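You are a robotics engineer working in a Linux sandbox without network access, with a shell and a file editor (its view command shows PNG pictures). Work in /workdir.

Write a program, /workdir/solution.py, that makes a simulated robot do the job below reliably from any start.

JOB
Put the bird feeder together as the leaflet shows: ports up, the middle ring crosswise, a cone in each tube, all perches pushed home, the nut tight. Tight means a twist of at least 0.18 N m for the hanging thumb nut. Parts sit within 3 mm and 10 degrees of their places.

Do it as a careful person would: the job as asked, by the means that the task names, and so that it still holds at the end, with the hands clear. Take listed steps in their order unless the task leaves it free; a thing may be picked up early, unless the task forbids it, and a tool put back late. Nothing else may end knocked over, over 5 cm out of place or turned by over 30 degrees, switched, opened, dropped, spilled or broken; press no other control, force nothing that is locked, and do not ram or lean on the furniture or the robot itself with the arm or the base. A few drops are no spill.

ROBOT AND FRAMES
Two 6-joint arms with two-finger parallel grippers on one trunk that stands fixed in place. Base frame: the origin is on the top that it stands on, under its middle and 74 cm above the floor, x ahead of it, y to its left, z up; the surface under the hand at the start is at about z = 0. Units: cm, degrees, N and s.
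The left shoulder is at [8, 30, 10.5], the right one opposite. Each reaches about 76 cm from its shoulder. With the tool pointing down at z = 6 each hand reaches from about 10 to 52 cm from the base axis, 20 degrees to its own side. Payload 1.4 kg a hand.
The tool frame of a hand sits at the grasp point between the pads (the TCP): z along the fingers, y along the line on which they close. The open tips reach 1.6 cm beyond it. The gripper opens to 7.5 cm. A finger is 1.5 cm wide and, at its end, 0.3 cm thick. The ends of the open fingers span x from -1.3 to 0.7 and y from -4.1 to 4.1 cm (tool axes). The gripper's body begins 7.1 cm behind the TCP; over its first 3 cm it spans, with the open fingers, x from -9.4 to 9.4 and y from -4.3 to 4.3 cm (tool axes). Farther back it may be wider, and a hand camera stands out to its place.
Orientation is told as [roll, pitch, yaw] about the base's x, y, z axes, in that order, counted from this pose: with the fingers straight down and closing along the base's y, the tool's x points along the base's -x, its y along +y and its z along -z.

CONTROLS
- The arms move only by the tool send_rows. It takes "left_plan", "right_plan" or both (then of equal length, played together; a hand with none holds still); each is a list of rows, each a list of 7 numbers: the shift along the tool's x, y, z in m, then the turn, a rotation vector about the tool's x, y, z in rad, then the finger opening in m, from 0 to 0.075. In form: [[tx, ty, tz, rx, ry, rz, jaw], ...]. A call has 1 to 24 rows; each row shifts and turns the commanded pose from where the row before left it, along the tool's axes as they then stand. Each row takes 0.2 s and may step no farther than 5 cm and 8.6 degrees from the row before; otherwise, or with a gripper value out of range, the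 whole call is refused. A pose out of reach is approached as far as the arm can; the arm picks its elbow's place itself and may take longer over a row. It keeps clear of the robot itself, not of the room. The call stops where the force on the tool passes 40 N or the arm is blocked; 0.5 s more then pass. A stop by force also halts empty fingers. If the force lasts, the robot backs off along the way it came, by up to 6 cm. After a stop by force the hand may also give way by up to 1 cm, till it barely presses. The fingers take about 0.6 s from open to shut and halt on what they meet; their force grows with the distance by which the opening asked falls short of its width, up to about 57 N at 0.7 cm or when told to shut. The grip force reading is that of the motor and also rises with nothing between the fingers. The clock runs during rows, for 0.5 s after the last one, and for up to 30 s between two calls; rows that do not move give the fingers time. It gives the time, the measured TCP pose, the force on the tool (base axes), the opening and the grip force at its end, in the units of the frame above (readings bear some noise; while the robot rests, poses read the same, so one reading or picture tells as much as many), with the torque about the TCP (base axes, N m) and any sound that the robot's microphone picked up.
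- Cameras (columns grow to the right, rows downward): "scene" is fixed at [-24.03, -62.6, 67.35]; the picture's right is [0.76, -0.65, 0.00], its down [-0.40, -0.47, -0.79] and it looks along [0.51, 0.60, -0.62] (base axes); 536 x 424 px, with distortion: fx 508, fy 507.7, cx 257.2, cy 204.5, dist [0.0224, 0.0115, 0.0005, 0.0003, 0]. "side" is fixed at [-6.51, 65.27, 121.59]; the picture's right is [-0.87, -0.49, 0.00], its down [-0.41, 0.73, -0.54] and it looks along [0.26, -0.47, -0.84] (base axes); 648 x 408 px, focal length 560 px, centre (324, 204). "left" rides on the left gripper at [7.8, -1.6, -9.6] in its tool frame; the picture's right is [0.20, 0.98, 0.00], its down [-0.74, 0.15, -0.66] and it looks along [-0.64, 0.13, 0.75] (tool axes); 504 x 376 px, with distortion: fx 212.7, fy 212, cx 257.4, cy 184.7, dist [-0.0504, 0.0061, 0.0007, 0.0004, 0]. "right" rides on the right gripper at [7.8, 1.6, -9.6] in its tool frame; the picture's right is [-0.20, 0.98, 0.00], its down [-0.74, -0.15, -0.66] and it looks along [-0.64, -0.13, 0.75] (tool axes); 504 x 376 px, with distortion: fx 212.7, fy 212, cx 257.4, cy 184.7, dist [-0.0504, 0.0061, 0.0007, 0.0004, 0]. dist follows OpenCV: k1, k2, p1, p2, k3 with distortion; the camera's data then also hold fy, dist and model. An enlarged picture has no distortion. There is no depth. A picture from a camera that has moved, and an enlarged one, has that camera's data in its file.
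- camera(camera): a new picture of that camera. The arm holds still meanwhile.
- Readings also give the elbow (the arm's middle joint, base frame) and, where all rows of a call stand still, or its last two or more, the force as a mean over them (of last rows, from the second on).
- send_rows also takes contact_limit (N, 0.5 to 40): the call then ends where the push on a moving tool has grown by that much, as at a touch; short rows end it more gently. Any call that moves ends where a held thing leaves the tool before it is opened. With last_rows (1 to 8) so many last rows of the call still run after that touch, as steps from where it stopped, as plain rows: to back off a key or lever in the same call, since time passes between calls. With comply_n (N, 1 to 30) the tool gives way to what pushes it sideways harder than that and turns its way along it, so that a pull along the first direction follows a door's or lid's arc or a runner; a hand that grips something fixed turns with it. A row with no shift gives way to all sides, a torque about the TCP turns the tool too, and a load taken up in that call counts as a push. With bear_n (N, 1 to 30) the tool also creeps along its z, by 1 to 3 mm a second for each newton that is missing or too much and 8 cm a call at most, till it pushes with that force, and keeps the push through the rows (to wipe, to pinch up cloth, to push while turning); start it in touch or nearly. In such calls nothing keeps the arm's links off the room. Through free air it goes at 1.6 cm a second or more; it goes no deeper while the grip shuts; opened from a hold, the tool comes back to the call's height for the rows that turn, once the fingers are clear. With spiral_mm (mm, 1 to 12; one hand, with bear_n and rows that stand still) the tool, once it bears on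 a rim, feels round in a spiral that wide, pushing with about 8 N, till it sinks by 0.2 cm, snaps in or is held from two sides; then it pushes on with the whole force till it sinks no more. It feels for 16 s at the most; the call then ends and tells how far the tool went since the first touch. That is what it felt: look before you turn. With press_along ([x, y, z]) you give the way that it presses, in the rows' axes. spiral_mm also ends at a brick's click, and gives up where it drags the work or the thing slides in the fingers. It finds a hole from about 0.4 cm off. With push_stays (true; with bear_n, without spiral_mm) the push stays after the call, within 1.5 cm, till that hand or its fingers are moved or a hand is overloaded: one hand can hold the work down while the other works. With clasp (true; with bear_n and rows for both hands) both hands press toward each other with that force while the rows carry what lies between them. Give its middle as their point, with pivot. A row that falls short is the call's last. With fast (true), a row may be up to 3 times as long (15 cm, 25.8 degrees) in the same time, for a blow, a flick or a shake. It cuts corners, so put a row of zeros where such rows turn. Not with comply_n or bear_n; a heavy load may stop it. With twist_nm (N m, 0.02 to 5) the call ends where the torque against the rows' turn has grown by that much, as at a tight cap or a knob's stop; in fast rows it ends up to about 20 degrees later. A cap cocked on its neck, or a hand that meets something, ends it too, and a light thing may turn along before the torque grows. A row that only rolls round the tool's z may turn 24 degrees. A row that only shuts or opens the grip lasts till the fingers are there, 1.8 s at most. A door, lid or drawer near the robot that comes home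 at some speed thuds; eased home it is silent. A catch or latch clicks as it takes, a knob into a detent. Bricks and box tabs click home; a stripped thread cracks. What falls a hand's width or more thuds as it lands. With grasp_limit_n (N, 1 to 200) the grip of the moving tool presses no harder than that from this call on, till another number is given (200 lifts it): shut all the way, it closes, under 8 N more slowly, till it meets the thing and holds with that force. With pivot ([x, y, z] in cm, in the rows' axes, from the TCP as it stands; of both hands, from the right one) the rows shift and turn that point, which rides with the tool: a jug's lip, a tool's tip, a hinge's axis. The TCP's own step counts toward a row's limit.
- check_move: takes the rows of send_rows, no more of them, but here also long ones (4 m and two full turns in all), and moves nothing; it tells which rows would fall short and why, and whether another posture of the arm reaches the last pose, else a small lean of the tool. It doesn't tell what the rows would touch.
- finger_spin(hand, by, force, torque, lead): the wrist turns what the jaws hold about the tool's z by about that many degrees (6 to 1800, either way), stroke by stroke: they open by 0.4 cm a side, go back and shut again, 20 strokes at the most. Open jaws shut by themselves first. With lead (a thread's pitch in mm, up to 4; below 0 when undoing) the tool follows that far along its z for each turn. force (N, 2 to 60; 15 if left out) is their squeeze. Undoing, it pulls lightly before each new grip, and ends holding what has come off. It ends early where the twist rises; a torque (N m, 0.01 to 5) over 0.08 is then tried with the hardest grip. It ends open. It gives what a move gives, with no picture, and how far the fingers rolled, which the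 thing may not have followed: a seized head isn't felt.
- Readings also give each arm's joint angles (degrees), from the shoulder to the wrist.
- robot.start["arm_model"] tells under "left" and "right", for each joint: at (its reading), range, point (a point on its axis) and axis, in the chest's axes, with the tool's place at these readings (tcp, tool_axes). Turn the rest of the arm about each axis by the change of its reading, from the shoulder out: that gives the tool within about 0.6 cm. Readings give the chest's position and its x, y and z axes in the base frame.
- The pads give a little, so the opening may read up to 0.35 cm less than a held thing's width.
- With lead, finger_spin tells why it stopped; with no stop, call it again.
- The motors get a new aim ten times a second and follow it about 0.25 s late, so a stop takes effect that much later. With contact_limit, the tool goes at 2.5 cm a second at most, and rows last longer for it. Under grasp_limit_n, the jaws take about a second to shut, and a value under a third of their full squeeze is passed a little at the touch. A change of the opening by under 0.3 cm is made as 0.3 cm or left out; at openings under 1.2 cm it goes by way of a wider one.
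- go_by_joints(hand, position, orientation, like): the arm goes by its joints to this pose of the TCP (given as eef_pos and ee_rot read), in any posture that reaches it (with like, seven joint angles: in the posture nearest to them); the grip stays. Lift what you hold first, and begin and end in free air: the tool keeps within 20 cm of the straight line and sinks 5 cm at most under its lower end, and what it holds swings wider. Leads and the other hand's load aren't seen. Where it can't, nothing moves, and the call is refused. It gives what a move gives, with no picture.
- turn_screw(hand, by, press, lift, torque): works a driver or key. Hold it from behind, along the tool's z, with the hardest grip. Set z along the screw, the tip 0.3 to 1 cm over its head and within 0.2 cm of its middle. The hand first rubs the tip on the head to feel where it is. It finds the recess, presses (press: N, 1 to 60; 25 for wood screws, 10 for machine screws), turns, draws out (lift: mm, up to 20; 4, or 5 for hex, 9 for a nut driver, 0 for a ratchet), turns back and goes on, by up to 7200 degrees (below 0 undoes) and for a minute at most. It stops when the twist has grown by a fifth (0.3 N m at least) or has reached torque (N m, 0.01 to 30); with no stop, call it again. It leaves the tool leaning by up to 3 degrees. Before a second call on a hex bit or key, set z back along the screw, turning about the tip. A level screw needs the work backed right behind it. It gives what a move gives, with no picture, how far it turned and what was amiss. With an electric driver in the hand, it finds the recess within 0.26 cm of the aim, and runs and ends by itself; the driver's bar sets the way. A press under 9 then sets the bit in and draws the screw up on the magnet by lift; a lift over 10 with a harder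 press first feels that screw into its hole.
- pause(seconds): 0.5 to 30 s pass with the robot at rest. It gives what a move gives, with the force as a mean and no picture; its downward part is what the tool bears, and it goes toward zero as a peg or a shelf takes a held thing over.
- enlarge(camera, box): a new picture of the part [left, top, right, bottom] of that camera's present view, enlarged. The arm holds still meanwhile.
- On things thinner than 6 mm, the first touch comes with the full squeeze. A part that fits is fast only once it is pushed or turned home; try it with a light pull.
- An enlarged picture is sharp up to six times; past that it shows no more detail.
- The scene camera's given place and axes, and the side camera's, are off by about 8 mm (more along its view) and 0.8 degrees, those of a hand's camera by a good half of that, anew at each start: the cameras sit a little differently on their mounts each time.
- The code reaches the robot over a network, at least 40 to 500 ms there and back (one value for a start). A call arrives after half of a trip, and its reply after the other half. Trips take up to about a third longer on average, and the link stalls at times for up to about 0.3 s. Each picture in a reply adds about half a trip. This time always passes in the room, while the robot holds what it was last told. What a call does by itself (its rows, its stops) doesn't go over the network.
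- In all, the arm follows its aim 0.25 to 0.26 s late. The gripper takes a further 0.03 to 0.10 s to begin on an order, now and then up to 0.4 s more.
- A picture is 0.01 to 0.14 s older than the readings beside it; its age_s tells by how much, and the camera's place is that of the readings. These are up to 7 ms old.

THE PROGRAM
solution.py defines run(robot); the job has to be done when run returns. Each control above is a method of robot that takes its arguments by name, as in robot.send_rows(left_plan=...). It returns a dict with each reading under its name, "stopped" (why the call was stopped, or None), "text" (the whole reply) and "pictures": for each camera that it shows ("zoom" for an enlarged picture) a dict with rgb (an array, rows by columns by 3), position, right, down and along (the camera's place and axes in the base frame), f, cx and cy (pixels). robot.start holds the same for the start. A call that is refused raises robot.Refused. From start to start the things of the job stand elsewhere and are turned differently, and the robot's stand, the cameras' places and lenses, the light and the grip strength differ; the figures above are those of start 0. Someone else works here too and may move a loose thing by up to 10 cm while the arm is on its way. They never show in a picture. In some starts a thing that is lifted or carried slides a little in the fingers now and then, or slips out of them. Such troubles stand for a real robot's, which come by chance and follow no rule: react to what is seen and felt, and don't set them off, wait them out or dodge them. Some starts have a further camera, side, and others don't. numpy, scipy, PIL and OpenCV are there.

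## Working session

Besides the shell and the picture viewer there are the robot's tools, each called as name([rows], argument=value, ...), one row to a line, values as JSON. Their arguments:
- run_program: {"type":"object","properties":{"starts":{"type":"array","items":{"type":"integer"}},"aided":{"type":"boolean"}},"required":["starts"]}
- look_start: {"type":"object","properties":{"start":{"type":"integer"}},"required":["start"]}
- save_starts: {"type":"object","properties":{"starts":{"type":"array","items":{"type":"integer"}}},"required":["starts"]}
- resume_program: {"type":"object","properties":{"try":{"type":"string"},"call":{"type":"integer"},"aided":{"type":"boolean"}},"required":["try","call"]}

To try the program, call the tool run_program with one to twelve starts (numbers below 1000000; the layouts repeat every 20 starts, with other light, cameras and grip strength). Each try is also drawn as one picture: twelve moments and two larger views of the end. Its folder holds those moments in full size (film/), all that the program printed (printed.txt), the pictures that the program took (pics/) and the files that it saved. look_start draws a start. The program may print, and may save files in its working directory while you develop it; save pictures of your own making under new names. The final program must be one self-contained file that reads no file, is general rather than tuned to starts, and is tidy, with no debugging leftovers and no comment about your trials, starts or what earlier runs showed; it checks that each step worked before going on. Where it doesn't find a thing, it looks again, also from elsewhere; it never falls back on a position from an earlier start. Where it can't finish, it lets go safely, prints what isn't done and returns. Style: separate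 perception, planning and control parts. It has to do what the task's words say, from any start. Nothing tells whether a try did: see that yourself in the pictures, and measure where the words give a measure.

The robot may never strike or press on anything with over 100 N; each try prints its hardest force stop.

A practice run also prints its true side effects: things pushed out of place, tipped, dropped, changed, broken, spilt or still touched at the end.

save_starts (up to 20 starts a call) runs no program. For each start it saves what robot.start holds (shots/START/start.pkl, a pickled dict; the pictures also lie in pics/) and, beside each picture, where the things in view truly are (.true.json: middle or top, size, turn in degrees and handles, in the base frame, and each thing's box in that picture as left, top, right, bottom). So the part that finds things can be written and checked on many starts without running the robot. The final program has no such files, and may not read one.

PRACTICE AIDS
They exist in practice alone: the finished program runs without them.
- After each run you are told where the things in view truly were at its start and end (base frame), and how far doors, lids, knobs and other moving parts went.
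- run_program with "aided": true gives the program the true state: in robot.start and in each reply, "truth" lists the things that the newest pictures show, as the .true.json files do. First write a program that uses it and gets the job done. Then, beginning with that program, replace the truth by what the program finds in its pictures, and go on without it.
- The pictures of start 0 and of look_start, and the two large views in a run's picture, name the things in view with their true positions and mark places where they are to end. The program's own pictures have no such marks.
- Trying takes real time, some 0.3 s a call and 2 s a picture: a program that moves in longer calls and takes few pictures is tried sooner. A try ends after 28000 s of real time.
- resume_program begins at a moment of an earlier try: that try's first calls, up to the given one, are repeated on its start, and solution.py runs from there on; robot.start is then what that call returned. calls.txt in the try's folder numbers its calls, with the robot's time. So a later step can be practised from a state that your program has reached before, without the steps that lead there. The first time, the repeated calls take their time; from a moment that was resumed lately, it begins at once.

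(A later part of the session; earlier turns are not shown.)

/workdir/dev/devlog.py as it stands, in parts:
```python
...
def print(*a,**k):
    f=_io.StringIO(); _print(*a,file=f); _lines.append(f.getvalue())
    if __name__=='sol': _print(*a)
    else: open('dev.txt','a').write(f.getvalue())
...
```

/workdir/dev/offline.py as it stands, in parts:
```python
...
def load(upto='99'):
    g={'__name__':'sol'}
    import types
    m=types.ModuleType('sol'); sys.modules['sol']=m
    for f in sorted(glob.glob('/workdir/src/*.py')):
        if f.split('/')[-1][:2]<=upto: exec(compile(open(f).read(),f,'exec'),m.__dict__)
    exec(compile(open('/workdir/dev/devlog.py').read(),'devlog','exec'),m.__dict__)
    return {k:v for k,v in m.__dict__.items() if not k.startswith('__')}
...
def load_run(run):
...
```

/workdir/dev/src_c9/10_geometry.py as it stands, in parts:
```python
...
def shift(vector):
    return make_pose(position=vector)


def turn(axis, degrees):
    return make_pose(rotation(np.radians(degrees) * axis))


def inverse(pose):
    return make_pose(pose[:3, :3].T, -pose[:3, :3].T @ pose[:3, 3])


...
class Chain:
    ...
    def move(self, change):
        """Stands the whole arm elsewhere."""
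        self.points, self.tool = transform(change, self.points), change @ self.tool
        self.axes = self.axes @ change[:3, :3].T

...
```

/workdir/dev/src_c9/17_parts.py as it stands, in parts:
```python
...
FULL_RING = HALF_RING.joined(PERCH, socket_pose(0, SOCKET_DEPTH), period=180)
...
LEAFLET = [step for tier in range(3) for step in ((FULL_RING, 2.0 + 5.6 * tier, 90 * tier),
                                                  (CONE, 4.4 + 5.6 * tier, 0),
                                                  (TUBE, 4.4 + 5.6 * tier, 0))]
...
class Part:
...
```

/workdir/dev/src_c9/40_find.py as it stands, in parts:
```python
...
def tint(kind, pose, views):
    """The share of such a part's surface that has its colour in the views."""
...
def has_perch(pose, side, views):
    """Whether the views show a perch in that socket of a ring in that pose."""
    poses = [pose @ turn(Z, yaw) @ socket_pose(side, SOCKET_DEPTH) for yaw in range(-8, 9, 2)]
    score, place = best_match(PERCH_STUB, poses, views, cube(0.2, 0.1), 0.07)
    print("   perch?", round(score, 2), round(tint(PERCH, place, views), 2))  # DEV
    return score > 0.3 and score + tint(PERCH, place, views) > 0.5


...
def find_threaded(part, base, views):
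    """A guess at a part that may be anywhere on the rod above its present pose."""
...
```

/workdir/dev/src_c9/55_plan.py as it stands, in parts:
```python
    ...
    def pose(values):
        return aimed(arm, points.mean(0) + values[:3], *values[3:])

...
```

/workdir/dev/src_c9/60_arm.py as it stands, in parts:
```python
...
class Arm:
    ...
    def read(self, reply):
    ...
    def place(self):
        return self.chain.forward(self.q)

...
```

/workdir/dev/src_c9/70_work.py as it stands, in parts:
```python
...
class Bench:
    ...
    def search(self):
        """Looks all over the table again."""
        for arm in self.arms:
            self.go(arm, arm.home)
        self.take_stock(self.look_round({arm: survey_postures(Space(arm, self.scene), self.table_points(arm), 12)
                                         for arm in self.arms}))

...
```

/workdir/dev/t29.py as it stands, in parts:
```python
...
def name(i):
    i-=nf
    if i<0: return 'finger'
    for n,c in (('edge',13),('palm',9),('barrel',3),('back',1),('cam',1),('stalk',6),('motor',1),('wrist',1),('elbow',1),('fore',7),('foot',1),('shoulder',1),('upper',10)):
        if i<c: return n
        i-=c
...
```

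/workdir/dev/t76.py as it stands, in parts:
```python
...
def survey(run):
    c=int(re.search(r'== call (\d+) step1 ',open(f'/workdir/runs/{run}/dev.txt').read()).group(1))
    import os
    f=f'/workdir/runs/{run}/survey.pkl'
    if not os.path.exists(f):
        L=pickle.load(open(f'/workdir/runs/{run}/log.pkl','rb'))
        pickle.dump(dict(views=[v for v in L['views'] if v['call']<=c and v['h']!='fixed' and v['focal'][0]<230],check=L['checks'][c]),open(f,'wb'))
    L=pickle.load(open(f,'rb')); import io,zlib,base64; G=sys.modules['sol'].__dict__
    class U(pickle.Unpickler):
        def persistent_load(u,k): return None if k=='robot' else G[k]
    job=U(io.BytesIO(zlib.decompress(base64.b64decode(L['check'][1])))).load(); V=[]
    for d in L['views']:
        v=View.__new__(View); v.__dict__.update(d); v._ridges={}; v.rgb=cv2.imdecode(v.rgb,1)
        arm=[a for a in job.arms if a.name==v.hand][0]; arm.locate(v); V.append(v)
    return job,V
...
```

```bash
cd /workdir/dev; cat > t78.py <<'EOF'
from offline import *
import re,io,contextlib
sol=sys.modules['sol']
for run in sys.argv[1:]:
    L=load_run(run); txt=open(f'/workdir/runs/{run}/dev.txt').read(); out=[]
    import zlib,base64
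    class U(pickle.Unpickler):
        def persistent_load(u,k): return None if k=='robot' else sol.__dict__[k]
    get=lambda c:U(io.BytesIO(zlib.decompress(base64.b64decode(L['checks'][c][1])))).load()
    for n in range(3,15):
        m=re.search(r'== call (\d+) step%d '%n,txt)
        if not m: continue
        c=int(m.group(1)); f=[f for f in L['fits'] if f['call']<=c][-1]; V=[L['views'][i] for i,*_ in f['views']]
        for v,(_,p,*_) in zip(V,f['views']): v.move(p@inverse(v.pose))
        base=get(c).scene.base; k0=LEAFLET[n-3][0]
        s='%s+%.2f/%.2f'%(k0.name[:2],f['support'][0],tint(k0,f['poses'][0],V))
        if n<14:
            kind,h,a=LEAFLET[n-2]; part=Part(kind,base.place@shift(h*Z)@turn(Z,a))
            with contextlib.redirect_stdout(io.StringIO()): g=find_threaded(part,base,V)
            s+=' | %s-%.2f/%.2f z%.1f'%(kind.name[:2],g.support,tint(kind,g.pose,V),g.pose[2,3]-h)
        if k0 is FULL_RING:
            b=io.StringIO()
            with contextlib.redirect_stdout(b): [has_perch(f['poses'][0],sd,V) for sd in(0,180)]
            s='P'+','.join(b.getvalue().replace('perch?','').split())+' '+s
        out.append(s)
    print(run[9:],' '.join(out))
EOF
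(timeout 560 python3 t78.py 029_start92 029_start93 029_start105 > o1.txt 2>&1 & timeout 560 python3 t78.py 029_start94 029_start102 029_start99 > o2.txt 2>&1; wait); cat o1.txt o2.txt
```

```text
92 P0.33,0.29,0.74,0.58 ri+0.61/0.58 | co-0.22/0.02 z0.2 co+0.72/0.69 | tu-0.18/0.99 z0.5 tu+0.68/0.99 | ri-0.29/0.00 z0.9 P0.75,0.63,0.49,0.53 ri+0.66/0.59 | co-0.31/0.00 z0.4 co+0.69/0.66 | tu-0.30/0.99 z0.6 tu+0.65/0.99 | ri-0.20/0.00 z0.2 P0.81,0.64,0.48,0.64 ri+0.60/0.49 | co-0.23/0.00 z0.3 co+0.73/0.61 | tu-0.33/0.99 z0.5 tu+0.61/0.99 | ro-0.19/0.01 z0.8 ro+0.66/0.57 | wa-0.39/0.02 z0.2 wa+0.80/0.69 | nu-0.25/0.13 z-0.1 nu+0.61/0.62
93 P0.39,0.32,0.7,0.55 ri+0.59/0.63 | co-0.26/0.00 z0.5 co+0.70/0.68 | tu-0.16/0.99 z0.3 tu+0.55/0.99 | ri-0.18/0.00 z0.7 P0.82,0.61,0.65,0.72 ri+0.66/0.53 | co-0.20/0.00 z0.3 co+0.71/0.65 | tu-0.24/0.99 z0.4 tu+0.55/0.99 | ri-0.26/0.04 z-0.2 P0.18,0.0,0.37,0.34 ri+0.60/0.57 | co-0.32/0.00 z0.3 co+0.71/0.55 | tu-0.36/0.99 z0.5 tu+0.61/0.99 | ro-0.16/0.00 z0.2 ro+0.70/0.58 | wa-0.21/0.01 z0.3 wa+0.81/0.55 | nu-0.27/0.00 z0.1 nu+0.55/0.61
105 P0.59,0.61,0.72,0.6 ri+0.60/0.73 | co-0.26/0.00 z-0.2 co+0.69/0.73 | tu-0.13/0.99 z-0.0 tu+0.56/0.99 | ri-0.19/0.00 z2.0 P0.7,0.71,0.39,0.35 ri+0.64/0.59 | co-0.32/0.00 z0.3 co+0.65/0.67 | tu-0.30/0.99 z0.6 tu+0.51/0.99 | ri-0.21/0.00 z2.2 P0.75,0.78,0.39,0.34 ri+0.63/0.52 | co-0.33/0.00 z0.2 co+0.68/0.60 | tu-0.21/0.99 z0.5 tu+0.51/0.99 | ro-0.13/0.00 z2.9 ro+0.64/0.43 | wa-0.23/0.02 z-0.0 wa+0.74/0.65 | nu-0.10/0.00 z-0.3 nu+0.53/0.54
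94 P0.55,0.64,0.75,0.57 ri+0.55/0.63 | co-0.22/0.00 z0.1 co+0.69/0.69 | tu-0.17/0.99 z0.1 tu+0.55/0.99 | ri-0.20/0.00 z1.9 P0.72,0.65,0.5,0.62 ri+0.64/0.55 | co-0.33/0.00 z0.3 co+0.66/0.63 | tu-0.23/0.99 z0.4 tu+0.46/0.99 | ri-0.19/0.00 z0.5 P0.73,0.66,0.45,0.53 ri+0.61/0.48 | co-0.30/0.00 z0.2 co+0.73/0.53 | tu-0.23/0.99 z0.4 tu+0.55/1.00 | ro-0.16/0.00 z1.2 ro+0.57/0.48 | wa-0.24/0.02 z-0.1 wa+0.75/0.79 | nu-0.18/0.00 z-0.3 nu+0.62/0.68
102 P0.38,0.3,0.76,0.59 ri+0.58/0.69 | co-0.24/0.01 z0.1 co+0.75/0.69 | tu-0.22/0.99 z0.5 tu+0.64/0.99 | ri-0.20/0.02 z1.8 P0.68,0.76,0.43,0.36 ri+0.67/0.61 | co-0.20/0.04 z0.2 co+0.74/0.74 | tu-0.14/0.99 z1.5 tu+0.53/0.99 | ri-0.20/0.00 z-0.1 P0.71,0.71,0.49,0.53 ri+0.66/0.51 | co-0.36/0.00 z0.1 co+0.73/0.59 | tu-0.24/0.99 z-0.1 tu+0.56/0.99 | ro-0.27/0.00 z2.7 ro+0.74/0.60 | wa-0.43/0.11 z-0.3 wa+0.60/0.05 | nu-0.23/0.00 z0.2
99 P0.5,0.6,0.78,0.47 ri+0.64/0.65 | co-0.23/0.00 z0.3 co+0.77/0.66 | tu-0.24/0.99 z0.6 tu+0.62/0.99 | ri-0.20/0.00 z0.6 P0.72,0.74,0.53,0.39 ri+0.69/0.58 | co-0.20/0.00 z0.4 co+0.74/0.64 | tu-0.24/0.99 z0.4 tu+0.54/0.99 | ri-0.18/0.01 z-0.2 P0.82,0.69,0.34,0.3 ri+0.66/0.51 | co-0.35/0.00 z0.1 co+0.70/0.48 | tu-0.31/0.99 z0.4 tu+0.56/0.99 | ro-0.17/0.00 z0.3 ro+0.75/0.48 | wa-0.28/0.05 z0.1 wa+0.88/0.63 | nu-0.26/0.00 z-0.4 nu+0.60/0.57
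```

```bash
cd /workdir; wc -l src/*.py; cat dev/devlog.py; cat dev/build.sh; cat dev/main.py
```

```text
    18 src/00_head.py
   170 src/10_geometry.py
    93 src/15_shapes.py
   267 src/17_parts.py
   220 src/20_camera.py
   147 src/30_fit.py
   341 src/40_find.py
   164 src/50_space.py
   291 src/55_plan.py
   282 src/60_arm.py
   323 src/70_work.py
   422 src/80_job.py
  2738 total

import pickle as _pk, time as _time, io as _io, base64 as _b64, zlib as _zl, traceback as _tb
class _Dev:
    def __init__(s): s.views=[]; s.moves=[]; s.tag=''; s.truth=None; s.calls=0; s.t0=_time.time(); s.reply=None; s.fits=[]; s.notes=[]; s.checks={}; s.arms=[]
    def view(s,arm,view,reply):
        s.calls+=1; view.h=arm.name if arm else 'fixed'; view.tag=s.tag; view.call=s.calls; view.truth=s.truth=reply.get('truth')
        view.hands=[(a.place,a.width) for a in ((arm,arm.partner) if arm else ())]
        view.index=len(s.views); s.views.append({k:(cv2.imencode('.png',v)[1] if k=='rgb' else v) for k,v in view.__dict__.items() if k not in('blinds','edges','grain','hsv','free') and not k.startswith('_')})
    def move(s,arm,plan,options,reply):
        s.calls+=1; s.truth=reply.get('truth'); s.reply=reply
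        s.moves.append(dict(call=s.calls,h=arm.name,tag=s.tag,opt=options,aim=arm.aim,told=arm.told,q=arm.q,q_goal=arm.q_goal,pose=arm.place,goal=arm.goal,d={k:v for k,v in reply.items() if k!='pictures'}))
        extra=[l for l in reply['text'].split('\n') if not l.startswith(('left_','right_','chest','time_s','left joints allow','right joints allow','stops so far'))]
        if extra: print('   [%d]'%s.calls,arm.name,' | '.join(extra)[:200])
    def fit(s,guesses,views,marks):
        rec=dict(tag=s.tag,call=s.calls,poses=[g.pose for g in guesses],support=[g.support for g in guesses],views=[])
        for j,v in enumerate(views):
            px=[];su=[]
            for i,g in enumerate(guesses):
                m=marks[i*len(views)+j]
                if len(m)>2:
                    _,p,n,ga=project_marks(g.shape,g.pose,m,v); px.append(p); su.append(nearest_edges(v,p,n,np.hypot(.02*norm(ga,axis=1),.9))[1])
            rec['views'].append((getattr(v,'index',None),v.pose,np.concatenate(px).astype(np.float32) if px else np.zeros((0,2)),np.concatenate(su).astype(np.float16) if px else np.zeros(0)))
        s.fits.append(rec)
    def true(s,word):
        return [t for t in s.truth or [] if word in t['name']]
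    def check(s,job,label):
        job.label=label; G=globals(); names={id(v):k for k,v in G.items() if isinstance(v,(Kind,Shape)) or (isinstance(v,type) and v.__module__==Kind.__module__)}
        class P(_pk.Pickler):
            def persistent_id(p,o): return 'robot' if o is job.robot else names.get(id(o))
        for v in [a.lens for a in job.arms]+list(job.fixed.values()): v.rgb=v.rgb*0; v.__dict__.pop('hsv',0)
        f=_io.BytesIO(); P(f).dump(job); s.checks[s.calls]=(label,_b64.b64encode(_zl.compress(f.getvalue())).decode()); s.tag=label
        print('== call',s.calls,label,'t=%.0f'%(s.reply['time_s'] if s.reply else 0),'real',round(_time.time()-s.t0))
    def restore(s,robot):
        G=globals()
        if 'STATE' not in G: return None
        class U(_pk.Unpickler):
            def persistent_load(u,k): return robot if k=='robot' else G[k]
        job=U(_io.BytesIO(_zl.decompress(_b64.b64decode(STATE[1])))).load(); s.arms=job.arms; s.calls=STATE[0]
        job.__dict__.setdefault('skew',None); sc=job.scene
        if sc and not hasattr(sc,'forks'):
            sc.unchecked,sc.rise,sc.forks=None,0,[]; sc.mounted=[Part(k,shift(h*Z)@turn(Z,a)) for (k,h,a),_ in zip(LEAFLET,sc.mounted)]; sc.note_fixtures()
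        return job
    def save(s,job=None):
        arms=[dict(name=a.name,offsets=a.offsets,camera=a.camera,mount=a.mount,chain=a.chain.__dict__,motors=a.motors.__dict__) for a in s.arms]
        _pk.dump(dict(views=s.views,moves=s.moves,arms=arms,fits=s.fits,notes=s.notes,checks=s.checks),open('log.pkl','wb')); print('real',round(_time.time()-s.t0),'cpu',round(_time.process_time()),'calls',s.calls,'pics',len(s.views))
DEV=_Dev()
_print=print; _lines=[]
def print(*a,**k):
    f=_io.StringIO(); _print(*a,file=f); _lines.append(f.getvalue())
    if __name__=='sol': _print(*a)
    else: open('dev.txt','a').write(f.getvalue())
np.set_printoptions(precision=2,suppress=True,linewidth=200)
def run(robot):
    try: main(robot)
    except Exception: print(_tb.format_exc())
    DEV.save(); _print(''.join([l for l in _lines if l.startswith('==')][-1:]+[l[:110].strip()+'\n' for l in _lines if l.startswith('!!')][-4:]),''.join(_lines)[-160:])
#!/bin/bash
# build.sh [experiment.py]: development build with logging
cd /workdir; cat src/*.py dev/devlog.py $@ > solution.py; python3 -m py_compile solution.py; date

def main(robot):
    global ATTEMPTS
    b=DEV.restore(robot); again=b is not None and getattr(b,'label','').startswith('trouble')
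    if b is None: b=Assembly(robot); b.step=0
    steps=[(b.survey,),(b.square_up,)]+[(b.mount,*s) for s in LEAFLET]+[(b.tighten,)]
    if again and b.surveyed: b.persist(lambda:(b.free_hands(),b.square_up()))
    try:
        while b.step<min(len(steps),globals().get('LAST',99)):
            ATTEMPTS=3 if b.step==14 else 6
            b.persist(*steps[b.step]); b.step+=1; DEV.check(b,'step%d'%b.step)
    except Trouble as t: print('!! GAVE UP',t)
    b.withdraw(); print('END step',b.step)
```

```bash
cd /workdir; cat src/50_space.py src/55_plan.py
```

```text
# ======================================================================================
# Planning: free space and paths
# ======================================================================================

def balls(points, radius):
    spheres = np.full((np.size(points) // 3, 4), float(radius))
    spheres[:, :3] = points
    return spheres


def rod_of_balls(start, end, count, radius):
    return balls(start + np.arange(count)[:, None] / (count - 1) * (end - start), radius)


FINGER_BALLS = balls(np.r_[FINGERS[1].marks[::5], FINGERS[1].sample(30)], 0.15)
PALM_BALLS = np.r_[
    balls(np.linspace((-8.9, -3.8, -6.7), (-8.9, 3.8, -6.7), 13), 0.5),
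    balls(list(itertools.product((-7.9, -4.4, -0.9), (-2.8, 0, 2.8), [-8.0])), 1.8),
    balls(np.linspace((-4.4, 0, -11), (-4.4, 0, -18), 3), 3.2),
    balls([(-8, 0, -10.5)], 1.8)]
PLATE = np.array(list(itertools.product((-2, 2), (-9, -6, 6, 9), [-5.8])))


class Body:
    """An arm in one posture, as balls: where it truly is, or where its motors' readings put it."""

    def __init__(self, arm, q, opening=OPEN, told=False):
        links = arm.motors.links(q - arm.offsets) if told else arm.chain.links(q)
        self.tool, (foot, shoulder, elbow, wrist, cross, _), axes = links
        camera = arm.mount[:3, 3]
        finger = FINGER_BALLS + [0, opening / 2, 0, 0]
        gripper = np.vstack([finger, finger * [1, -1, 1, 1], PALM_BALLS, balls(camera, 1.6),
                             balls(camera - (0.4, 0, 1.6), 1.9), rod_of_balls((-1, 0, -11.7), camera, 6, 0.7)])
        gripper[:, :3] = transform(self.tool, gripper[:, :3])
        motor = ((cross - wrist) @ axes[4]) * axes[4]
        self.fingers = gripper[:2 * len(finger)]
        self.hand = np.vstack([self.fingers[::5], gripper[2 * len(finger):], balls(wrist, 5),
                               rod_of_balls(cross + 0.2 * motor, cross + 0.8 * motor, 2, 3.9)])
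        self.moving = np.vstack([self.hand, balls(elbow, 6), rod_of_balls(elbow + 3 * Z, wrist, 8, 5)])
        self.upper = np.vstack([balls(foot + PLATE, 3.8 if told else 2), balls([foot - 2 * Z, shoulder - 1.6 * Z], 5.6),
                                rod_of_balls(shoulder, elbow, 10, 4.6)])
        self.all = np.vstack([self.moving, self.upper])


def gap_between(first, second):
    return (cdist(first[:, :3], second[:, :3]) - first[:, 3:] - second[:, 3]).min()


def arms_gap(arm, q, other_q):
    """How far two arms are apart, in truth and by the readings that the robot itself goes by."""
    return min(gap_between(Body(arm, q, arm.opening, told).all,
                           Body(arm.partner, other_q, arm.partner.opening, told).all) for told in (False, True))


TRUNK_BALLS = np.r_[balls(np.linspace((0, 0, 8), (0, 0, 60), 20), 3), balls((0, 0, 2), 6.5)]
LEVERS = np.array([45, 45, 40, 28, 22, 13])     # about how far a joint moves the hand, per radian
FAR = 5.0


def travel(start, goal):
    return norm((goal - start) * LEVERS)


def screened(points, eye, spheres):
    """Which of the points the balls hide from the eye."""
    rays, centres = points - eye, spheres[:, :3] - eye
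    along = np.clip(unit(rays) @ centres.T, 0, norm(rays, axis=1, keepdims=True))
    return np.any(np.sum(centres ** 2, 1) - 2 * along * (unit(rays) @ centres.T) + along ** 2 < spheres[:, 3] ** 2, 1)


class Space:
    """The room that one arm has among the things, and beside the other arm in the given postures."""

    def __init__(self, arm, scene, without=(), partner=None):
        self.arm, self.scene, other = arm, scene, arm.partner
        parts = [part for part in scene.parts if part not in without]
        carriers = (None, other) if partner is None else (None,)
        things = [scene.fixtures] + [part.points for part in parts if part.carrier in carriers]
        if scene.base in parts and scene.unchecked:
            things.append(transform(scene.base.place, scene.unchecked.points))
        self.things = cKDTree(np.concatenate(things))
        self.robot = [np.concatenate([TRUNK_BALLS] + [Body(other, q, other.opening, told).all
                                                      for q in ([other.q] if partner is None else partner)])
                      for told in (False, True)]
        self.load = np.concatenate([np.zeros((0, 3))] + [transform(part.pose, part.kind.points)
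                                                         for part in parts if part.carrier is arm])

    def gap(self, spheres):
        """How far the balls are from all things, up to FAR."""
        return self.things.query(spheres[:, :3], distance_upper_bound=2 * FAR + 1)[0] - spheres[:, 3]

    def clearance(self, q, opening=None):
        opening = self.arm.opening if opening is None else opening
        body = Body(self.arm, q, opening)
        load = balls(transform(body.tool, self.load[::3]), 0.1)
        own = min(gap_between(np.vstack([body.hand, load]), body.upper),
                  gap_between(np.vstack([body.moving, load]), self.robot[False]))
        if own < FAR + 2:
            told = Body(self.arm, q, opening, True)
            own = min(own + 0.5, gap_between(told.hand, told.upper), gap_between(told.moving, self.robot[True]))
        moving = np.vstack([body.moving, body.fingers, load, body.upper[-6:]])
        floor = moving[:, 2] - moving[:, 3] + 0.3
        floor -= self.scene.level(moving) if floor.min() < FAR else 0
        return min(FAR, own - 0.6, floor.min(), self.gap(moving).min())

    def advance(self, start, goal, needs):
        """The last posture on the straight way to the goal that keeps the clearance needs(q)."""
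        way, gone, last = max(travel(start, goal), 1e-6), 0, start
        while last is not goal:
            q = start + (goal - start) * gone / way if gone < way else goal
            spare = self.clearance(q) - needs(q)
            if spare < 0:
                break
            last, gone = q, gone + 0.6 + 0.8 * spare
        return last

    def route(self, start, goal, margin):
        """Joint waypoints of a free way to the goal, or None. Grows a tree from either end."""
        ends = [(q, self.clearance(q) - 0.3) for q in (start, goal)]

        def needs(q):
            return min(margin, *(gap + 0.04 * margin * travel(end, q) for end, gap in ends))

        if self.advance(start, goal, needs) is goal:
            return [goal]
        chain, trees = self.arm.chain, [[[start]], [[goal]]]
        for attempt in range(700):
            spot = start + (goal - start) * CHANCE.random()
            spot += CHANCE.normal(size=6) * CHANCE.uniform(2, min(8 + attempt / 6, 35)) / LEVERS
            spot, branches = np.clip(spot, chain.low + 0.05, chain.high - 0.05), {}
            for k in (attempt % 2, 1 - attempt % 2):
                branch = min(trees[k], key=lambda way: travel(way[-1], spot))
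                end = self.advance(branch[-1], spot, needs)
                branches[k] = branch + [end if end is spot else 0.2 * branch[-1] + 0.8 * end]
                if end is not spot and travel(branch[-1], end) < 1.5:
                    break
                trees[k].append(branches[k])
                spot = branches[k][-1]
            if len(branches) == 2 and branches[0][-1] is branches[1][-1]:
                return self.shortened(branches[0] + branches[1][-2::-1], needs)[1:]
        return None

    def shortened(self, way, needs):
        """Cuts the corners of a way, and leaves out the waypoints that aren't needed."""
        for _ in range(12 * len(way)):
            if len(way) < 3:
                break
            k = CHANCE.integers(1, len(way) - 1)
            before, after = way[k - 1], way[k + 1]
            inner = CHANCE.dirichlet((1, 4, 1)) @ way[k - 1:k + 2]
            if self.advance(before, after, needs) is after:
                del way[k]
            elif self.advance(inner, after, needs) is after and self.advance(inner, before, needs) is before:
                way[k] = inner
        return way

    def comfort(self, tool, opening=None, clearance=0.0):
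        """From 0 to 1, how far a pose is from joint limits and from touching; 0 if it won't do."""
        q = self.arm.chain.reach(tool)
        if q is None:
            return 0
        room = self.clearance(q, opening) - clearance
        return 0 if room < 0 else min(0.4 + 0.5 * room, 1) * np.clip(0.3 + self.arm.chain.ease(q) / 25, 0.1, 1)


# ======================================================================================
# Planning: where to look from, how to grasp, where to work
# ======================================================================================

SIGHT = np.array([1.8, 0, 3.0])         # the camera has a free view through this point of the tool
HOVER = shift(4.5 * Z)
CHANCE = np.random.default_rng(0)


def climb(merit, low, high, draws=1000, steps=120):
    """The values in these bounds with the highest merit found; None if none has any."""
    starts = CHANCE.uniform(low, high, (draws, len(low)))
    peaks = []
    for best, values in sorted(((merit(values), values) for values in starts), key=lambda peak: -peak[0])[:4]:
        for size in np.geomspace(0.06, 0.01, steps):
            step = np.clip(values + CHANCE.normal(0, size * np.subtract(high, low)), low, high)
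            best, values = max((best, values), (merit(step), step), key=lambda peak: peak[0])
        peaks.append((best, values))
    best, values = max(peaks, key=lambda peak: peak[0])
    print("   climb", merit.__qualname__.split(".")[0], np.array([peak[0] for peak in peaks]), values.round())  # DEV
    return values if best > 0 else None


def aimed(arm, target, aside, tilt, lean, roll, distance):
    """A pose of the hand from which its camera looks at the target."""
    eye = arm.camera[:3, 3]
    return (hand_pose(target, heading(target - arm.foot) + aside, tilt) @ turn(X, lean) @ turn(Z, roll)
            @ shift(-eye - distance * unit(SIGHT - eye)))


def detail(view, points):
    """From 0 to 1, how well a view shows each of these points of the table."""
    rays = view.eye - points
    free = read_pixels(view.free, view.project(points)[None])[0] * (-rays @ view.pose[:3, 2] > 1)
    return free * np.minimum(1, np.maximum(unit(rays)[:, 2], points[:, 2] > 8) * 900 / np.sum(rays ** 2, 1))


def survey_postures(space, points, count, tilts=(-25, 30), clearance=3.5):
    """Postures whose views between them show the points several times over."""
    arm, options = space.arm, []
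    for _ in range(6000):
        tool = aimed(arm, CHANCE.choice(points), *CHANCE.uniform((-180, tilts[0], -30, 0, 23), (180, tilts[1], 30, 0, 34)))
        if len(options) < 10 * count + 20 and space.comfort(tool, clearance=clearance) > 0.45:
            options.append((arm.chain.reach(tool), detail(arm.prospect(tool), points)))
    wanted, chosen = np.ones(len(points)), []
    while options and len(chosen) < count:
        q, shown = options.pop(np.argmax([wanted @ shown for _, shown in options]))
        wanted *= 1 - 0.5 * shown
        chosen.append(q)
    return chosen


def tour(start, postures):
    """The postures in an order that keeps the way short."""
    order, left = [start], list(postures)
    while left:
        order.append(left.pop(np.argmin([travel(order[-1], q) for q in left])))
    return order[1:]


def grasp_at(point, azimuth, tilt):
    """The hand with its finger tips either side of the point."""
    return hand_pose(point, azimuth, tilt) @ shift((-np.clip(tilt / 75, -0.5, 0.56), 0, -1.58))


def grasp_of(kind, azimuth, tilt, foot=(0, 0, 0)):
    """The hand that holds such a part upright with its foot there."""
    return grasp_at(foot + kind.grip * Z + kind.bite * direction(azimuth), azimuth, tilt)


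def opening_for(kind):
    return min(OPEN, kind.width + 1.8)


def crossing(scene, arm, spot):
    """By how many degrees the arm has to swing past the base to get there."""
    inward = -np.sign(arm.foot[1])
    return max(0, inward * (heading(spot - arm.foot) - heading(scene.base.middle - arm.foot)))


def ease_of(space, tool, kind):
    """How comfortable it is to come down to a pose from above, and to shut the fingers on such a part."""
    ease = space.comfort(tool, opening_for(kind), 0.2)
    ease = ease and min(ease, 2 * space.comfort(tool, kind.width),
                        *(space.comfort(shift(height * Z) @ tool, opening_for(kind), 0.2)
                          for height in (1.5, 3, HOVER[2, 3])))
    return ease / (1 + crossing(space.scene, space.arm, tool[:3, 3]) / 20)


def meeting(scene, ring, perch, side):
    """Poses of the ring and of the perch in its socket's mouth that suit both arms."""
    arms = holder, pusher = ring.carrier, perch.carrier
    spaces = [Space(arm, scene, partner=[]) for arm in arms]
    mouth = socket_pose(side, 0)
    across = heading((inverse(ring.pose @ mouth))[:3, 1]) - heading(inverse(perch.pose)[:3, 2])

    def poses(values):
        *spot, aside, tilt, roll, twist = values
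        place = hand_pose(spot, heading(spot - holder.foot) + aside, tilt) @ turn(Z, roll) @ ring.pose
        return place, mouth @ turn(Z, across + twist)

    def merit(values):
        place, seat = poses(values)
        socket, postures, ease = place @ seat, [], 1
        tools = [place @ inverse(ring.pose)] + [socket @ shift(out * Z) @ inverse(perch.pose) for out in (-1.8, 4)]
        for arm, tool, push in zip((holder, pusher, pusher), tools, (PERCH_PUSH, -PERCH_PUSH, 0)):
            q = arm.chain.reach(tool, -20)
            if q is None:
                return -9
            strained = q + arm.chain.strain(q, push * socket[:3, 2], inverse(tool) @ socket)
            ease = min(ease, arm.chain.ease(q) / 26, (arm.chain.margin(strained) + 6) / 26)
            postures.append(q)
        if ease < 0.3:
            return ease - 5
        gap = arms_gap(holder, *postures[:2])
        room = min(spaces[0].clearance(postures[0]), spaces[1].clearance(postures[1]),
                   spaces[1].clearance(postures[2]) + 1)
        if min(gap - 0.8, room - 1.5) < 0:
            return min(gap - 0.8, room - 1.5) / 5
        off_base = norm((socket[:3, 3] - scene.base.middle)[:2])
        return (ease + min(gap / 2, 1) + room / FAR + 0.3 * min(off_base / 14, 1) - 2.3
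                - 0.004 * sum(crossing(scene, arm, values[:3]) for arm in arms)
                - 0.01 * values[2] - 0.5 * np.sin(np.radians(values[6])) ** 2)

    for draws in (2500, 5000, 10000):
        values = climb(merit, (12, -28, 6, -80, 0, -150, -90), (48, 28, 35, 80, 90, 150, 270), draws)
        if values is not None:
            return poses(values)
    raise Trouble("no room to bring a perch to its ring")


def lookout(space, points, distances, liking=lambda eye: 1, blinds=()):
    """A posture from which the camera sees all the points, the present one if that will do."""
    arm = space.arm

    def worth(tool):
        q, view = arm.chain.reach(tool), arm.prospect(tool)
        if q is None:
            return -9
        seen = view.shows(view.project(points), 15) & unhidden(points, view, [*view.blinds, *blinds])
        lack = np.mean(~seen) + max(0, 1 - space.clearance(q, OPEN) / 2.5) + max(0, 1 - arm.chain.ease(q) / 8)
        return liking(view.eye) - 0.3 - (1 + 3 * lack if lack else 0)

    def pose(values):
        return aimed(arm, points.mean(0) + values[:3], *values[3:])

    if worth(arm.goal) > 0.5 and norm(arm.prospect(arm.goal).eye - points.mean(0)) < distances[1] + 3:
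        return arm.q_goal
    values = climb(lambda values: worth(pose(values)), (-8, -8, -10, -90, 0, -25, -40, distances[0]),
                   (8, 8, 10, 90, 85, 25, 40, distances[1]), 400, 60)
    return None if values is None else arm.chain.reach(pose(values))


def sidestep(space):
    """A posture near the present one that is well clear of everything."""
    arm = space.arm

    def merit(change):
        q = arm.q_goal + change
        spare = min(space.clearance(q) - 3, (arm.chain.ease(q) - 5) / 5, 1)
        return spare + (1 - travel(arm.q_goal, q) / 60 if spare > 0 else 0)

    change = climb(merit, [-0.8] * 6, [0.8] * 6, 150, 40)
    return arm.home if change is None else arm.q_goal + change


def top_grasps(part):
    """(liking, pose of the hand) for taking a part from above."""
    axis = part.place[:3, 2]
    if part.kind is PERCH:
        under = 0.5 if part.middle[2] > 1.5 else 0.25
        return [(1 - (abs(tilt + 12) + abs(lean)) / 100, shift(part.middle) @ turn(axis, lean)
                 @ grasp_at(end * axis - under * Z, heading(end * axis), tilt))
                for end in (0.2, -0.2) for tilt in (0, -10, -20) for lean in range(-30, 31, 10)]
    foot, yaw = part.place[:3, 3], heading(part.place[:3, 0])
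    if abs(axis[2]) < 0.9:
        return [(0.5 + under - (abs(tilt) + abs(lean)) / 100, shift(part.middle) @ turn(axis, lean)
                 @ grasp_at(0.3 * axis - under * Z, heading(end * axis), tilt))
                for end in (1, -1) for under in (0.5, 0.25) for tilt in (0, 15, -15) for lean in range(-30, 31, 15)]
    if part.kind in RINGS:
        return [(1 - (abs(tilt) + abs(aside)) / 100, grasp_at(foot + 0.5 * Z, yaw + side + aside, tilt))
                for side in (0, 180) for aside in range(-45, 46, 15) for tilt in range(-30, 21, 10)]
    return [(1 - abs(tilt) / 150, grasp_at(foot + part.kind.grip * Z, azimuth, tilt))
            for azimuth in range(0, 360, 15) for tilt in range(-30, 31, 15)]


def threading_ways(scene, kind, seat):
    """(ease, arm, grasp, yaw of the part) for bringing a part down the rod to that pose."""
    foot, ways = scene.base.place[:3, 3], []
    for arm in scene.arms:
        space = Space(arm, scene, without=[scene.held_by(arm), scene.base], partner=[])
        for tilt, azimuth in itertools.product(kind.tilts, range(-120, 121, 6)):
            ease = min(space.comfort(grasp_of(kind, azimuth, tilt, foot + height * Z), OPEN, 0.6)
                       for height in np.linspace(seat[2, 3], ROD_TOP + 2.5, 4))
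            aside = wrapped(azimuth - heading(seat[:3, 0]), 180) if kind.period > 1 else 0
            if ease and abs(aside) < 58:
                ease *= 1 - (abs(aside) + abs(wrapped(azimuth - heading(foot - arm.foot)))) / 400
                ways.append((ease * CHANCE.uniform(0.93, 1), arm, grasp_of(kind, aside, tilt), azimuth - aside))
    if not ways:
        raise Trouble(f"no hand can bring the {kind.name} down the rod")
    return sorted(ways, key=lambda way: -way[0])


def stroke_range(scene, arm, tilt, heights):
    """The azimuths, in clockwise order, through which a hand with that tilt can turn the nut."""
    space = Space(arm, scene, without=[scene.held_by(arm)], partner=[])
    spots = transform(scene.base.place, np.outer(heights, Z))

    def free(azimuth):
        postures = [arm.chain.reach(grasp_of(NUT, azimuth, tilt, spot)) for spot in spots]
        return all(q is not None and arm.chain.ease(q) > 8 and space.clearance(q, 4) > 0.3 for q in postures)

    runs = [list(run) for is_free, run in itertools.groupby(range(150, -151, -3), free) if is_free]
    return max(runs, key=len, default=[0])


def holding(part, spot, yaw):
    """The pose of the hand that holds its part upright at the spot."""
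    return shift(spot) @ turn(Z, yaw) @ inverse(part.pose)


def palm_gap(part):
    """How far the edge of the hand's body stays from the axis of the part that it holds."""
    axis = inverse(part.pose)
    return -transform(axis, PALM_EDGE)[:2] @ unit(axis[:2, 2])


def handiest(scene, parts, ways, least):
    """(arm, part, its pose, grasp, yaw on the rod) for taking up one of the parts in one of the ways.

    A part looks the same from several sides, so its pose may be told as turned. None if no way
    has more than the least ease.
    """
    distinct = {}
    for ease, arm, grasp, yaw in ways:
        distinct.setdefault((arm, grasp.round(3).tobytes()), (ease, arm, grasp, yaw))
    options = []
    for part in parts:
        spaces = {arm: Space(arm, scene, without=[part], partner=[]) for arm in scene.arms}
        for angle in range(0, 360, max(part.kind.period, 10)):
            pose = part.place @ turn(Z, angle)
            options += [(ease * ease_of(spaces[arm], pose @ grasp, part.kind), arm, part, pose, grasp, yaw)
                        for ease, arm, grasp, yaw in distinct.values()]
    best = max(options, key=lambda option: option[0])
    print("   handiest", best[1].name, round(best[0], 2), round(best[-1]))  # DEV
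    return best[1:] if best[0] > least else None


def staging_place(scene, part, taker, grasp):
    """Where a held part can be set down so that an arm can take it up with that grasp, or None."""
    giver, kind = part.carrier, part.kind
    spaces = [Space(arm, scene, without=[part], partner=[]) for arm in (giver, taker)]
    corners, outline = np.concatenate(scene.trays), kind.points[::5]

    def place(values):
        spot = np.r_[values[:2], 0]
        azimuth = heading(spot - taker.foot) + values[2]
        return shift(spot + scene.level(spot[None]) * Z) @ turn(Z, azimuth - heading(grasp[:3, 2])) @ part.rest

    def turned(values):
        return place(values) @ turn(Z, values[3] // kind.period * kind.period)

    def merit(values):
        room = min(3, spaces[0].gap(balls(transform(place(values), outline), 0)).min())
        ease = ease_of(spaces[1], place(values) @ grasp, kind) if room > 1.2 else 0
        return ease and ease * room * ease_of(spaces[0], turned(values) @ inverse(part.pose), kind)

    values = climb(merit, (*corners.min(0) - 3, -60, 0), (*corners.max(0) + 3, 60, 359), 3000, 40)
    return None if values is None else turned(values)


def spare_place(scene, part):
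    """Where a held part can be set down out of the way, if need be where it came from."""
    arm, kind = part.carrier, part.kind
    space, corners = Space(arm, scene, without=[part], partner=[]), np.concatenate(scene.trays)
    lying = make_pose(part.origin[:3, :3], part.rest[:3, 3] * Z)

    def place(values):
        spot = np.r_[values[:2], 0]
        return shift(spot + scene.level(spot[None]) * Z) @ turn(Z, values[2]) @ lying

    def merit(values):
        room = min(FAR, space.gap(balls(transform(place(values), kind.points[::5]), 0)).min())
        ease = ease_of(space, place(values) @ inverse(part.pose), kind) if room > 1.2 else 0
        return ease * room / (1 + norm(values[:2] - part.middle[:2]) / 50)

    values = climb(merit, (*corners.min(0), 0), (*corners.max(0), 360), 2000, 40)
    return part.origin if values is None else place(values)
```

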